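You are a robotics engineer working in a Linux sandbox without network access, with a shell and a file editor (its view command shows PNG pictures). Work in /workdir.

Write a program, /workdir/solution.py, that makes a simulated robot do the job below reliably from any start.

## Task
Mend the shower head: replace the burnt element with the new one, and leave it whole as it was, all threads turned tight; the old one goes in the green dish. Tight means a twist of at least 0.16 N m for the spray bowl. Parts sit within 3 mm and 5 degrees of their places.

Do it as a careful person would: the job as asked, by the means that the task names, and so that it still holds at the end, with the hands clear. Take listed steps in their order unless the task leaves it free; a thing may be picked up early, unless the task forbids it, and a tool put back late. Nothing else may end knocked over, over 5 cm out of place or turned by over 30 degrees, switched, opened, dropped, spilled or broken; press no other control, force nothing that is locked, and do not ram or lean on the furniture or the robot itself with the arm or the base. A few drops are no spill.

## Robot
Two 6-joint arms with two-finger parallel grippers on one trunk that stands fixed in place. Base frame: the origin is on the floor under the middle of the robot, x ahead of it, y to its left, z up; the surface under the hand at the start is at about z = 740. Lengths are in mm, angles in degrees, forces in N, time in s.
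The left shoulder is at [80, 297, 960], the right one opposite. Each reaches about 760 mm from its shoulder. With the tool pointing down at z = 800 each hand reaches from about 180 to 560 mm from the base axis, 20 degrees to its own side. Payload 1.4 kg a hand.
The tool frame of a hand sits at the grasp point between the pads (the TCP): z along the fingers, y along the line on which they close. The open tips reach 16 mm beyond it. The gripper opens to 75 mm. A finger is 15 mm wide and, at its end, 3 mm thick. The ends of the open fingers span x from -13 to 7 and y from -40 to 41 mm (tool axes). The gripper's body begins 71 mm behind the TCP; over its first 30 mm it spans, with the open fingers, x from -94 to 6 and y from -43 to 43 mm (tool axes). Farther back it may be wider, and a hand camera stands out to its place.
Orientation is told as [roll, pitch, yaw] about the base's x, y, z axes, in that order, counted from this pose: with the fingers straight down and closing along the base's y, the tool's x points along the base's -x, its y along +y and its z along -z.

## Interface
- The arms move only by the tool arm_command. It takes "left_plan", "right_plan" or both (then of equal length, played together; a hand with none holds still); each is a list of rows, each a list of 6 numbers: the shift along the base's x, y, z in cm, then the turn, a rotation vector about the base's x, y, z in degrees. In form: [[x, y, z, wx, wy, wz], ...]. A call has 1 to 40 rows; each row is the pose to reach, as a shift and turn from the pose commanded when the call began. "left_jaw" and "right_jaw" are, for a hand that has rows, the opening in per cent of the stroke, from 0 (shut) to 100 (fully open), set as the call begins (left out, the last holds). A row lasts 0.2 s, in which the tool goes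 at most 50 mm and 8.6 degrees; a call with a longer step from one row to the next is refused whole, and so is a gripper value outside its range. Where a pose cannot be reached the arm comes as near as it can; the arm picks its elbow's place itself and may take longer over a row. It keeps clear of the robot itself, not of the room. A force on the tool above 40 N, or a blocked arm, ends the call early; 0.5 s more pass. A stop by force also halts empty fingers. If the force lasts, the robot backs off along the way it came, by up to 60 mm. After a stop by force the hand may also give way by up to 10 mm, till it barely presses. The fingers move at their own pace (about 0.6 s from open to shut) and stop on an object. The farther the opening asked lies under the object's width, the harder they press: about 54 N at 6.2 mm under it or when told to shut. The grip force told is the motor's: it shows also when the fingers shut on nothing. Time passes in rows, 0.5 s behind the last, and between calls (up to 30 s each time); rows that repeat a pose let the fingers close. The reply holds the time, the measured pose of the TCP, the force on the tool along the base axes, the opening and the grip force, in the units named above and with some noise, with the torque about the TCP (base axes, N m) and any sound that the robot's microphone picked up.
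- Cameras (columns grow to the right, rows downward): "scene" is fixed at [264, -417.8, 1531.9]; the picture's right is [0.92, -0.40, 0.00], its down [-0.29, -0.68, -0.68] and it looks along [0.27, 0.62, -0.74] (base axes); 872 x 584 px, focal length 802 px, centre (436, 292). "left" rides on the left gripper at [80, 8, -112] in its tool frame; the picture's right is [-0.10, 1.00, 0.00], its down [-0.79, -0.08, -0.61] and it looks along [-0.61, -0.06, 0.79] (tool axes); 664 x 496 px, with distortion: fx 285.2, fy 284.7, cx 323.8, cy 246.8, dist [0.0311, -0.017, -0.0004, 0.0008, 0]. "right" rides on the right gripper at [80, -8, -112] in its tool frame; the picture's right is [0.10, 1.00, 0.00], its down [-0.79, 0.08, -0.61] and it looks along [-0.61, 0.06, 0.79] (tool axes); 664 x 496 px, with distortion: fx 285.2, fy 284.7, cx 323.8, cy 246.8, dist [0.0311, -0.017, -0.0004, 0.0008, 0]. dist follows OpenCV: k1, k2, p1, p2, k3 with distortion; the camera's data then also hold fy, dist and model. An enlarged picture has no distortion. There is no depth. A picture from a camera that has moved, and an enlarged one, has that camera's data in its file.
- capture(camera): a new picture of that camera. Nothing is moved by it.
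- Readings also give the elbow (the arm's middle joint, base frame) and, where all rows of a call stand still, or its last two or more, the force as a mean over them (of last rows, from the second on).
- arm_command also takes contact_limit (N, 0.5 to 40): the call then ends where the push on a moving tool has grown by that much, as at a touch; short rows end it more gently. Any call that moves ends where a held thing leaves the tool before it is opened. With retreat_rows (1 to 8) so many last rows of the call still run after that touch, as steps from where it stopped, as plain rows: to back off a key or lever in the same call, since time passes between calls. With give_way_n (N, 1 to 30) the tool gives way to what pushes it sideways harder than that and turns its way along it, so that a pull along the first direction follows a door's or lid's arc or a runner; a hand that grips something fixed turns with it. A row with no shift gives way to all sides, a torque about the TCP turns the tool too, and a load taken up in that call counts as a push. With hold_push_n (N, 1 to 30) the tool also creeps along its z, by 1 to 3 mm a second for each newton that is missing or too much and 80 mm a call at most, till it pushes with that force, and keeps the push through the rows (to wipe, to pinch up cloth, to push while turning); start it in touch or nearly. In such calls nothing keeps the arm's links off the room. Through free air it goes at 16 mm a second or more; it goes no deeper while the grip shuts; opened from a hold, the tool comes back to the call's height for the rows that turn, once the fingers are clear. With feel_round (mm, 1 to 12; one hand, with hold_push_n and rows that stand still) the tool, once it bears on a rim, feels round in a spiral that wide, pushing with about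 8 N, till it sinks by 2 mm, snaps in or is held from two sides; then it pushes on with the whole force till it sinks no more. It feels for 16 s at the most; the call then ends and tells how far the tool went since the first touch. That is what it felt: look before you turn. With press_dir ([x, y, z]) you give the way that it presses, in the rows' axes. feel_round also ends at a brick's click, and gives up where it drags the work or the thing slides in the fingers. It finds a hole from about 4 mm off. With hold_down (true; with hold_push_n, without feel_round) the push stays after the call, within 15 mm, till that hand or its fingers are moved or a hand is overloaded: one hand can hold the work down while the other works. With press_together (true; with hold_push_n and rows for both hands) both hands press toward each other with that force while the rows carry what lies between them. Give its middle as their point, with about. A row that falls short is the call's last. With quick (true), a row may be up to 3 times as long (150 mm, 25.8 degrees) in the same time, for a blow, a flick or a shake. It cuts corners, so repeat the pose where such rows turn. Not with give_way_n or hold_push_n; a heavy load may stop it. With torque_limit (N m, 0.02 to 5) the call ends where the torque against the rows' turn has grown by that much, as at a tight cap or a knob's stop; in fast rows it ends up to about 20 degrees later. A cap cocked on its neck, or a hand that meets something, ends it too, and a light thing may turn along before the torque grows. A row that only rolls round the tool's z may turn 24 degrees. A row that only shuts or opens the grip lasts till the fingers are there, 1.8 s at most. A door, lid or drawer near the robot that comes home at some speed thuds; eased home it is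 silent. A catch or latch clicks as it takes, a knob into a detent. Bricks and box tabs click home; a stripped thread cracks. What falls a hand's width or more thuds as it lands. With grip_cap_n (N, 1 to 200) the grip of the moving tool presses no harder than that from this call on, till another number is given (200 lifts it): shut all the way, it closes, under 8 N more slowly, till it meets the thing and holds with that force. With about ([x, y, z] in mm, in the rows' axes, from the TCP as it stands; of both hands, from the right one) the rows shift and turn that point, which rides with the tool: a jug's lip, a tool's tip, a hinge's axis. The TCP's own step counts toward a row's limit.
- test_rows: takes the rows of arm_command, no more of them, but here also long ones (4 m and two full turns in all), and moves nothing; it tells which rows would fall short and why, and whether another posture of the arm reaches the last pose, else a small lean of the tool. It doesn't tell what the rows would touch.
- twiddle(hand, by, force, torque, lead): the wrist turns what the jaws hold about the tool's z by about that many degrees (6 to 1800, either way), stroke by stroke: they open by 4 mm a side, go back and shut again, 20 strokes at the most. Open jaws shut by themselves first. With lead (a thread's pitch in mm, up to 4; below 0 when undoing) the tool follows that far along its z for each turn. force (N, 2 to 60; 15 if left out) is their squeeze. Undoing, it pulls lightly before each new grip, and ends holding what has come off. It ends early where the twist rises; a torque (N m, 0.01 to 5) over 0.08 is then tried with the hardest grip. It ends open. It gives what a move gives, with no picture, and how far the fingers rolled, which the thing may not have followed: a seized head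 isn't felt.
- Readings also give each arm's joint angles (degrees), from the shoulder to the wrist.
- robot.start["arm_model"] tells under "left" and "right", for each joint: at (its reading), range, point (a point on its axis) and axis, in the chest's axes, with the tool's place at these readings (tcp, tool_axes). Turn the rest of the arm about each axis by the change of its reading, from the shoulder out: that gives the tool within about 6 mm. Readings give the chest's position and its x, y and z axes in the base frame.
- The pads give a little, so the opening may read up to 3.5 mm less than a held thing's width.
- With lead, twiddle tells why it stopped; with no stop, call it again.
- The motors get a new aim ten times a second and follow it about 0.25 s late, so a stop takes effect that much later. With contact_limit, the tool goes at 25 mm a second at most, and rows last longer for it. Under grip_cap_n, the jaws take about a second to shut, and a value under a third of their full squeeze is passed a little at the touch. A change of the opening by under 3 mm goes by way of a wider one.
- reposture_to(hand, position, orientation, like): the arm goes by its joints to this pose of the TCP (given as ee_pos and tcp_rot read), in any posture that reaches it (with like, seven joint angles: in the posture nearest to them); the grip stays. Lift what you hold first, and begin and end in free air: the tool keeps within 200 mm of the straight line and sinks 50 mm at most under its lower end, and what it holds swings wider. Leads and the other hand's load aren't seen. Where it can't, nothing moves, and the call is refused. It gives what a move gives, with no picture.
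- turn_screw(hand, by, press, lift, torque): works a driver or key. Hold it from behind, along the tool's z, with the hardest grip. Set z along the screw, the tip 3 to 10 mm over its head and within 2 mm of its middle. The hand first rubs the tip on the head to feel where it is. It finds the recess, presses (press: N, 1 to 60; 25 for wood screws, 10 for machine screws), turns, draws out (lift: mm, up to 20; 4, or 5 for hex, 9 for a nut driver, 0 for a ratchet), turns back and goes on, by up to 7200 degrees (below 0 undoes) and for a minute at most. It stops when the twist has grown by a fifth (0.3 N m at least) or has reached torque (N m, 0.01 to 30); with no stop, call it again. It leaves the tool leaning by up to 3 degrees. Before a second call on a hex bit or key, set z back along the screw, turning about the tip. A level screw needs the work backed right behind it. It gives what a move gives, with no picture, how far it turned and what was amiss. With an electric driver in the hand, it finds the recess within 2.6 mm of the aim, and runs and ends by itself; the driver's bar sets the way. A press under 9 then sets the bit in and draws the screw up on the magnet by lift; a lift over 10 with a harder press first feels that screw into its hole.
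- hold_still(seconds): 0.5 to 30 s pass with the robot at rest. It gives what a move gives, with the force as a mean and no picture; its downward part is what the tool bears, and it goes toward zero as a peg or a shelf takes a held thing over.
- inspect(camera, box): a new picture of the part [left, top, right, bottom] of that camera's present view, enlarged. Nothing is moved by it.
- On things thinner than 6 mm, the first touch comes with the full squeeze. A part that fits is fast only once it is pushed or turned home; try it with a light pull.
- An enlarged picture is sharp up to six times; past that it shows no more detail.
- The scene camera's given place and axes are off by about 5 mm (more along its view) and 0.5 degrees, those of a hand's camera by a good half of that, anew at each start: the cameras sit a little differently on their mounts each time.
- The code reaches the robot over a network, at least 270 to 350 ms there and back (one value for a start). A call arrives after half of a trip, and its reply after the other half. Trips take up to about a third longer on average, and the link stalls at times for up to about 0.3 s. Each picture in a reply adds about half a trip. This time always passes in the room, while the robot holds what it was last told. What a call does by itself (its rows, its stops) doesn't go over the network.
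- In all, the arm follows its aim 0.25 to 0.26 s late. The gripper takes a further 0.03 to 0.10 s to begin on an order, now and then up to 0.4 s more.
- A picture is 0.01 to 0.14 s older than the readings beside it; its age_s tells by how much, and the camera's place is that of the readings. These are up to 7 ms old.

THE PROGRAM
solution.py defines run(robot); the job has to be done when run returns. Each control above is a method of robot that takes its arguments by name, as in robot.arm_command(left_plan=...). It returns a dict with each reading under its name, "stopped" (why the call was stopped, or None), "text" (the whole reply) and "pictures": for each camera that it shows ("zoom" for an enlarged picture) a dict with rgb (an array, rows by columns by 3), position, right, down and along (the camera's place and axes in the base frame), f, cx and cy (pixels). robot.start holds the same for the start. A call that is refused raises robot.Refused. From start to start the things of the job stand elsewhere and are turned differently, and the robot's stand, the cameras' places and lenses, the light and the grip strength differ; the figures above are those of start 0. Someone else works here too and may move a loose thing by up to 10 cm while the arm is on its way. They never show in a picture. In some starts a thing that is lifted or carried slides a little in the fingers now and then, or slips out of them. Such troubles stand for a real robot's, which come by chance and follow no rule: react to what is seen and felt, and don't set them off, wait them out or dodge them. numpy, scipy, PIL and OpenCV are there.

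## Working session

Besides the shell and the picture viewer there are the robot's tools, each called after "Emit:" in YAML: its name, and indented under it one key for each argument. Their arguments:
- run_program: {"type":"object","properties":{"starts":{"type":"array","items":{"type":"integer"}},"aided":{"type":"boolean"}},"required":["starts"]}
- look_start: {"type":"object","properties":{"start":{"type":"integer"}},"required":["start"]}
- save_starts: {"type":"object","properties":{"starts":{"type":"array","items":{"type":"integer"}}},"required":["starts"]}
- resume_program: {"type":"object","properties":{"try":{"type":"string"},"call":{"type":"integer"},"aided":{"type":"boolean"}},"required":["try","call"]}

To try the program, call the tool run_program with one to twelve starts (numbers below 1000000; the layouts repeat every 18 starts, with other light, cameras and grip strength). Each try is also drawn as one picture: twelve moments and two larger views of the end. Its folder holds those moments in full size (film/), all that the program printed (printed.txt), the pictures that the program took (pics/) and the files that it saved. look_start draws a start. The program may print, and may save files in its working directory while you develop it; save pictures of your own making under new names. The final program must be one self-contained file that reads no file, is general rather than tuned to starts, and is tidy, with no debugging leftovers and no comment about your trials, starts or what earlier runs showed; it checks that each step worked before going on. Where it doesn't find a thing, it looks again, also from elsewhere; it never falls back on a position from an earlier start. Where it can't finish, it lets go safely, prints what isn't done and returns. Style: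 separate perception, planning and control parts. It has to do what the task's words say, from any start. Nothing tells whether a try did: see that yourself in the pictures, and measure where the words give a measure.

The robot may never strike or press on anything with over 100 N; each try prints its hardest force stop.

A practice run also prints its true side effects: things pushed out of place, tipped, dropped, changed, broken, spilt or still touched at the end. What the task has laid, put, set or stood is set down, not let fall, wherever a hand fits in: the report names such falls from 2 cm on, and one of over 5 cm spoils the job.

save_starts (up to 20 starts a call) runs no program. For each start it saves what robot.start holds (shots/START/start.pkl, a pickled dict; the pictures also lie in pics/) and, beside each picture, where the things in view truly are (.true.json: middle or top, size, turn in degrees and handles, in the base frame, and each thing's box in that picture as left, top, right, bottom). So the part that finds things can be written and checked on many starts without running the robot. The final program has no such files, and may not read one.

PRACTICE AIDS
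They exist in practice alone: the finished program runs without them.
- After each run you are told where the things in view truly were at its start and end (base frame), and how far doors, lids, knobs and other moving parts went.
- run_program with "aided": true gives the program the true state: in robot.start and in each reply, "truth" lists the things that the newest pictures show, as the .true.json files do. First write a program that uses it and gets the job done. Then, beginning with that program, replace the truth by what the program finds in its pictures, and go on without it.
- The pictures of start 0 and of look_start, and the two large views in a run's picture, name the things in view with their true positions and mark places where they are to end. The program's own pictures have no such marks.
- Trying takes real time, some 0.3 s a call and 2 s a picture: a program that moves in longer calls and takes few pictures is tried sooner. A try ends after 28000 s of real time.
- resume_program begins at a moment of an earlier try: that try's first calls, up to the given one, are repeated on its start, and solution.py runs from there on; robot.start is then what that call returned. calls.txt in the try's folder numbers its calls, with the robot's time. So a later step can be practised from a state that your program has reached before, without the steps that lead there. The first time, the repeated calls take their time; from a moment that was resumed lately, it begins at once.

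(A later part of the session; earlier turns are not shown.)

Emit:
resume_program:
  try: "014_start14"
  call: 43
  aided: true

```text
start 14: the program ran to its end; ended at 193 s after 90 calls; force stops 0; side effects: none; picture: runs/017_start14/film.png
truly, at the start (base frame, mm): new element middle [433.0, -92.0, 776.0], turned 23.0 degrees; spray bowl middle [525.0, 40.0, 824.0], turned -90.0 degrees; scrap dish top [525.0, -225.0, 756.0], turned -90.0 degrees; green dish middle [525.0, -225.0, 763.0], turned -90.0 degrees; shower housing middle [556.0, 40.0, 774.0], turned -90.0 degrees; shower work board middle [585.0, 40.0, 761.0], turned -90.0 degrees
truly, at the end (base frame, mm): new element middle [433.0, -92.0, 776.0], turned 23.0 degrees; spray bowl middle [525.0, 40.0, 824.0], turned -90.0 degrees; scrap dish top [525.0, -225.0, 756.0], turned -90.0 degrees; shower housing middle [556.0, 40.0, 774.0], turned -90.0 degrees; shower work board middle [585.0, 40.0, 761.0], turned -90.0 degrees; green dish middle [525.0, -225.0, 763.0], turned -90.0 degrees; shower leaflet middle [878.0, 32.0, 873.0], turned -92.0 degrees
.9 -44.7] [-3.8, 0.9, 0.5]
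   [-0.2 -0.5  0.1] [ 23.5  46.5  63.5  46.2  62.9 -44.7] [-3.1, 1.4, 0.5]
   [-0.2 -0.5  0. ] [ 23.5  46.5  63.5  46.2  62.9 -44.7] [-1.8, 1.2, 0.0]
zero rows
   [-0.1 -0.5  0. ] [ 23.5  46.5  63.5  46.2  62.9 -44.7] [-2.7, 0.4, -1.0]
   [-0.1 -0.5  0. ] [ 23.5  46.5  63.5  46.2  62.9 -44.7] [-2.3, 0.3, 0.2]
   [-0.1 -0.5 -0.1] [ 23.5  46.5  63.5  46.2  62.8 -44.7] [-2.1, 1.3, -0.2]
   [-0.1 -0.5 -0.1] [ 23.5  46.5  63.5  46.2  62.8 -44.7] [-2.0, 1.3, -0.6]
   [-0.1 -0.5 -0.1] [ 23.5  46.5  63.5  46.2  62.8 -44.7] [-1.5, 0.5, 0.0]
plain [-1.9 -2.5  2.1] [ 0.4  1.2 -1.7] [ 0.1  0.1 -0.2] [ 23.7  46.4  63.5  46.4  62.8 -44.7] [0.7, -0.4, -0.2]
plain [ 2.2  2.3 -0.2] [-0.4 -1.7  1.9] [-0.1 -0.2  0.1] [ 23.6  46.5  62.9  46.6  62.8 -44.7] [-3.7, 2.0, -0.3]
plain [-1.4 -3.   0.9] [ 0.2  0.9 -0.7] [-0.   0.1 -0.3] [ 23.8  46.6  62.9  46.6  62.8 -44.6] [-4.8, 2.2, -0.6]
plain [ 1.3  2.  -1.3] [-1.2  0.1  0.5] [0.1 0.1 0.1] [ 23.6  46.5  63.1  46.6  62.8 -44.7] [1.5, -0.1, 0.5]
plain [-1.7  0.8  1.8] [-0.2  0.4 -4.1] [0.2 0.4 0.1] [ 23.6  46.4  63.7  46.6  62.8 -44.7] [4.1, -1.6, 0.4]
plain [ 2.8 -2.1 -0.1] [-0.4 -0.2  3.6] [-0.3 -0.5 -0.2] [ 23.7  46.5  62.8  46.7  62.8 -44.7] [-5.3, 1.8, -1.1]
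plain [ 2.4 -0.5  0.5] [0.3 0.1 0.4] [ 0.  -0.1  0.2] [ 23.6  47.2  61.4  47.5  62.8 -44.7] [-5.2, 2.7, -0.6]
plain [-2.9  1.   2.5] [-0.8 -0.6 -5.8] [ 0.3  0.8 -0.2] [ 23.7  47.2  62.   47.6  62.8 -44.7] [5.8, -1.4, -0.7]
plain [2.  2.3 1. ] [-0.1 -0.6  0.9] [-0.1 -0.1  0.3] [ 23.5  47.2  61.6  47.9  62.8 -44.7] [-0.9, 0.1, -2.8]
plain [-1.5  1.6 -1.7] [-1.9  0.7 -1.2] [0.4 0.5 0. ] [ 23.4  46.9  62.5  48.   62.8 -44.8] [5.9, -1.8, 0.6]
plain [ 2.  -2.6  2. ] [4.1 0.  6. ] [-0.5 -1.1 -0.1] [ 23.4  47.2  60.6  48.4  62.8 -44.8] [-5.4, 1.0, -0.9]
plain [-2.  -0.7 -1.1] [-2.9  1.3 -3.5] [ 0.4  0.8 -0.1] [ 23.6  47.1  61.6  48.4  62.8 -44.8] [4.3, -1.4, 0.5]
plain [ 1.1 -1.9 -0.6] [-1.4 -0.3  1.2] [-0.1 -0.1 -0.1] [ 23.8  47.2  61.4  48.4  62.8 -44.8] [-3.8, 2.0, -0.7]
plain [-3.  -1.4 -0.5] [ 0.2  0.3 -3.4] [ 0.1  0.3 -0.2] [ 24.   47.   62.4  47.8  62.8 -44.8] [6.4, -2.3, -0.4]
[1.5 0.8 3.1]
servo [ 0.2 -0.4  0.2] [ 0.6 -0.1  0.3] [-0.5 -0.5 -0. ] [-0.1 -0.   0.1] [-0.6  0.7 -0. ]
servo [ 4.  -2.3  5.5] [-3.   1.6 -2.9] [-1.2 -0.2 -0.3] [ 0.5 -0.1  0.2] [-0.5  0.5 -1.7]
servo [ 3.5 -0.7  4.6] [0.8 0.4 0.6] [-0.2 -0.  -0.2] [-1.4  0.2 -1.4] [-0.3  0.1 -1.1]
servo [-1.5  0.8 -2.4] [ 1.4 -1.   0.9] [-1.2  0.6 -1.5] [-0.5  0.2  0.1] [-0.  -0.2  0.6]
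```

```bash
cd /workdir && head -40 runs/017_start14/printed.txt | cut -c1-200
```

```text
[44] t=78.6 arm_ left 14 [-6.2  0.3  0.9 -3.4 -4.1 60.1]  -> p=[519.4, 43.8, 879.9] r=[-0.5, -35.1, -31.2] F=[3.8, -1.9, -0.9] Tz=-0.04 w=65.2 g=0.0 
idle
   [0.1 0.  0.2] [28.7 37.6 81.6 25.7 88.1 -1.9] [3.9, -2.3, 0.5]
   [ 0.1 -0.1  0.3] [28.7 37.6 81.6 25.7 88.1 -1.9] [3.8, -0.9, -0.5]
   [ 0.  -0.1  0.4] [28.7 37.6 81.6 25.7 88.1 -1.9] [3.4, -0.7, -0.9]
   [ 0.  -0.2  0.5] [28.7 37.6 81.6 25.7 88.1 -1.9] [3.5, -1.8, 0.4]
   [-0.1 -0.3  0.6] [28.7 37.5 81.6 25.7 88.1 -1.9] [2.5, -1.3, -0.3]
zero rows
   [-0.1 -0.3  0.6] [28.8 37.5 81.6 25.7 88.1 -1.9] [2.3, -0.5, -0.3]
   [-0.1 -0.3  0.7] [28.8 37.5 81.6 25.7 88.1 -1.9] [2.9, -1.5, -0.9]
   [-0.1 -0.4  0.8] [28.8 37.5 81.7 25.7 88.1 -1.9] [2.1, -1.1, -0.7]
   [-0.1 -0.4  0.9] [28.8 37.5 81.7 25.7 88.1 -1.9] [1.9, -0.9, -1.8]
   [-0.1 -0.4  1. ] [28.8 37.5 81.7 25.7 88.1 -1.9] [2.5, -1.5, -1.0]
plain [ 0.1  2.7 -2.1] [-0.6 -0.5 -0.7] [-0.   0.1  0.1] [28.5 37.4 82.4 25.2 88.1 -1.9] [4.2, -2.7, -0.3]
plain [ 2.7 -1.1 -0.5] [ 0.3 -0.2  3.6] [-0.2 -0.5  0.1] [28.5 37.5 81.8 25.1 88.1 -1.9] [-3.1, 1.8, -0.9]
plain [ 2.  -0.5  0.3] [ 2.3 -1.6  3.1] [-0.4 -0.6 -0. ] [28.5 37.8 80.7 25.2 88.1 -1.9] [-3.3, 3.0, -1.1]
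plain [-2.8  1.5  0.2] [-0.7  0.9 -4.2] [0.4 0.6 0.1] [28.5 37.7 81.6 25.2 88.1 -1.9] [3.3, -2.4, 0.4]
plain [-1.   1.7 -1.2] [-1.6 -0.1 -2.4] [ 0.2  0.5 -0.1] [28.4 37.6 82.3 25.  88.1 -1.9] [3.7, -2.5, -0.6]
plain [-0.3 -2.2 -0.6] [-0.1  1.9  0.1] [0. 0. 0.] [28.5 37.6 82.5 24.9 88.1 -1.9] [4.6, -2.4, -0.8]
plain [-1.8 -1.4  1.5] [ 1.  -0.1 -0.2] [ 0.  -0.1 -0.1] [28.7 37.4 82.5 24.9 88.1 -1.9] [3.5, -0.4, -0.6]
plain [-1.3 -0.1  2.9] [ 1.3 -1.2  0.4] [-0.2 -0.3 -0.1] [28.8 37.1 82.5 24.9 88.2 -1.8] [1.1, -0.1, -1.8]
plain [2.8 1.3 0.2] [-0.2 -1.   2.1] [-0.2 -0.3  0.1] [28.7 37.1 82.  24.9 88.1 -1.9] [0.1, 0.7, -1.2]
plain [-1.3 -2.   2.8] [ 0.4  0.8 -1.3] [-0.1 -0.1 -0.1] [28.8 36.9 82.  25.1 88.2 -1.8] [3.2, -0.8, -1.4]
plain [ 0.1 -2.3  0.7] [-0.6 -1.   1.9] [-0.1 -0.1 -0.1] [29.2 36.9 81.5 25.5 88.4 -1.6] [-1.1, 0.6, -0.9]
plain [1.7 0.7 2.5] [0.4 0.1 0.2] [-0.1 -0.1  0.2] [29.  36.9 80.8 26.  88.4 -1.6] [-2.7, 1.8, -0.7]
plain [-2.8  0.2 -0.2] [ 1.   0.1 -0.8] [0.2 0.3 0. ] [29.1 36.9 81.1 26.  88.4 -1.6] [3.8, -1.5, 0.1]
plain [-2.6  0.8  2.1] [-1.4  1.2 -1.8] [0.2 0.3 0. ] [29.1 36.1 82.2 26.  88.4 -1.6] [4.6, -1.1, -0.4]
[1.  1.  2.1]
servo [ 0.6 -1.1  1.5] [ 1.7 -0.3  3.9] [-3.8  1.3 -3.7] [1.  0.5 1.3] [ 0.6 -0.9  1. ]
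servo [-1.2  0.2 -3.1] [ 1.  -1.1 -0. ] [ 1.4 -1.   1.6] [-0.7  1.1 -1.2] [ 0.6  1.5 -0.2]
servo [ 0.1 -1.5 -0.5] [-0.4 -0.5  0.2] [-2.9  1.6 -1.4] [ 1.  -0.4  3.2] [-0.8  0.4 -0.8]
servo [ 3.  -0.9  1.9] [ 0.5 -0.6  1.3] [0.5 0.6 0.6] [-0.6  0.2 -0.3] [-0.6  0.2 -0.5]
[89] t=137.1 arm_ left 10 [  7.9   3.3 -14.1  -0.1   0.3 -43.9]  -> p=[526.0, 45.1, 885.7] r=[-0.8, -35.5, -73.5] F=[-4.6, 0.8, -0.5] Tz=0.08 w=65.2 g=0.0 
idle
   [-0.3 -0.5  0.1] [ 23.5  46.4  63.6  46.2  62.9 -44.6] [-4.4, 1.3, 0.1]
   [-0.2 -0.5  0.1] [ 23.5  46.5  63.6  46.2  62.9 -44.7] [-3.3, 0.8, -0.4]
   [-0.2 -0.5  0.1] [ 23.5  46.5  63.5  46.2  62.9 -44.7] [-3.8, 0.9, 0.5]
   [-0.2 -0.5  0.1] [ 23.5  46.5  63.5  46.2  62.9 -44.7] [-3.1, 1.4, 0.5]
   [-0.2 -0.5  0. ] [ 23.5  46.5  63.5  46.2  62.9 -44.7] [-1.8, 1.2, 0.0]
zero rows
```

```bash
cd /workdir && ls runs; for r in 011_start15 012_start15 013_start15 010_start15 009_start15; do echo $r; ls runs/$r/pics 2>/dev/null | grep png | tr '\n' ' '; done; cat mont.py
```

```text
002_start0
003_start15
004_start15
005_start15
006_start15
007_start15
008_start15
009_start15
010_start15
011_start15
012_start15
013_start14
014_start14
015_start14
016_start14
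017_start14
011_start15
125_scene.png 126_scene.png 129_zoom.png 130_zoom.png 133_right.png 134_zoom.png 136_zoom.png 138_zoom.png 142_zoom.png 012_start15
000_left.png 000_right.png 000_scene.png 005_zoom.png 006_zoom.png 010_zoom.png 014_zoom.png 015_zoom.png 017_zoom.png 018_zoom.png 021_zoom.png 022_zoom.png 026_zoom.png 029_zoom.png 031_zoom.png 034_zoom.png 036_zoom.png 039_zoom.png 041_zoom.png 044_zoom.png 013_start15
010_start15
097_zoom.png 098_scene.png 103_zoom.png 105_right.png 108_zoom.png 112_zoom.png 113_zoom.png 115_zoom.png 117_zoom.png 119_zoom.png 121_zoom.png 123_zoom.png 124_scene.png 009_start15
096_zoom.png 097_scene.png 102_zoom.png 104_zoom.png 106_zoom.png 108_zoom.png 110_zoom.png import sys
from PIL import Image, ImageDraw
def mont(files, out, cols=2, w=None, label=True):
    ims=[Image.open(f).convert('RGB') for f in files]
    if w is None: w=max(i.width for i in ims)
    ims=[i.resize((w,int(i.height*w/i.width)),Image.LANCZOS) if i.width!=w else i for i in ims]
    h=max(i.height for i in ims)
    rows=(len(ims)+cols-1)//cols
    W=Image.new('RGB',(cols*w,rows*h))
    for k,i in enumerate(ims):
        if label:
            ImageDraw.Draw(i).text((3,3),'/'.join(files[k].split('/')[-3:]),fill=(255,255,0))
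        W.paste(i,((k%cols)*w,(k//cols)*h))
    W.save(out)
if __name__=='__main__':
    mont(sys.argv[4:], sys.argv[1], int(sys.argv[2]), int(sys.argv[3]) or None)
```

View /workdir/runs/014_start14/fit004_001_BOWL.jpg

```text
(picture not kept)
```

```bash
cd /workdir && python mont.py pics/m.png 3 560 runs/011_start15/pics/{125_scene,129_zoom,130_zoom,134_zoom,136_zoom,138_zoom,142_zoom,133_right}.png runs/010_start15/pics/097_zoom.png
```

```text
(no output)
```

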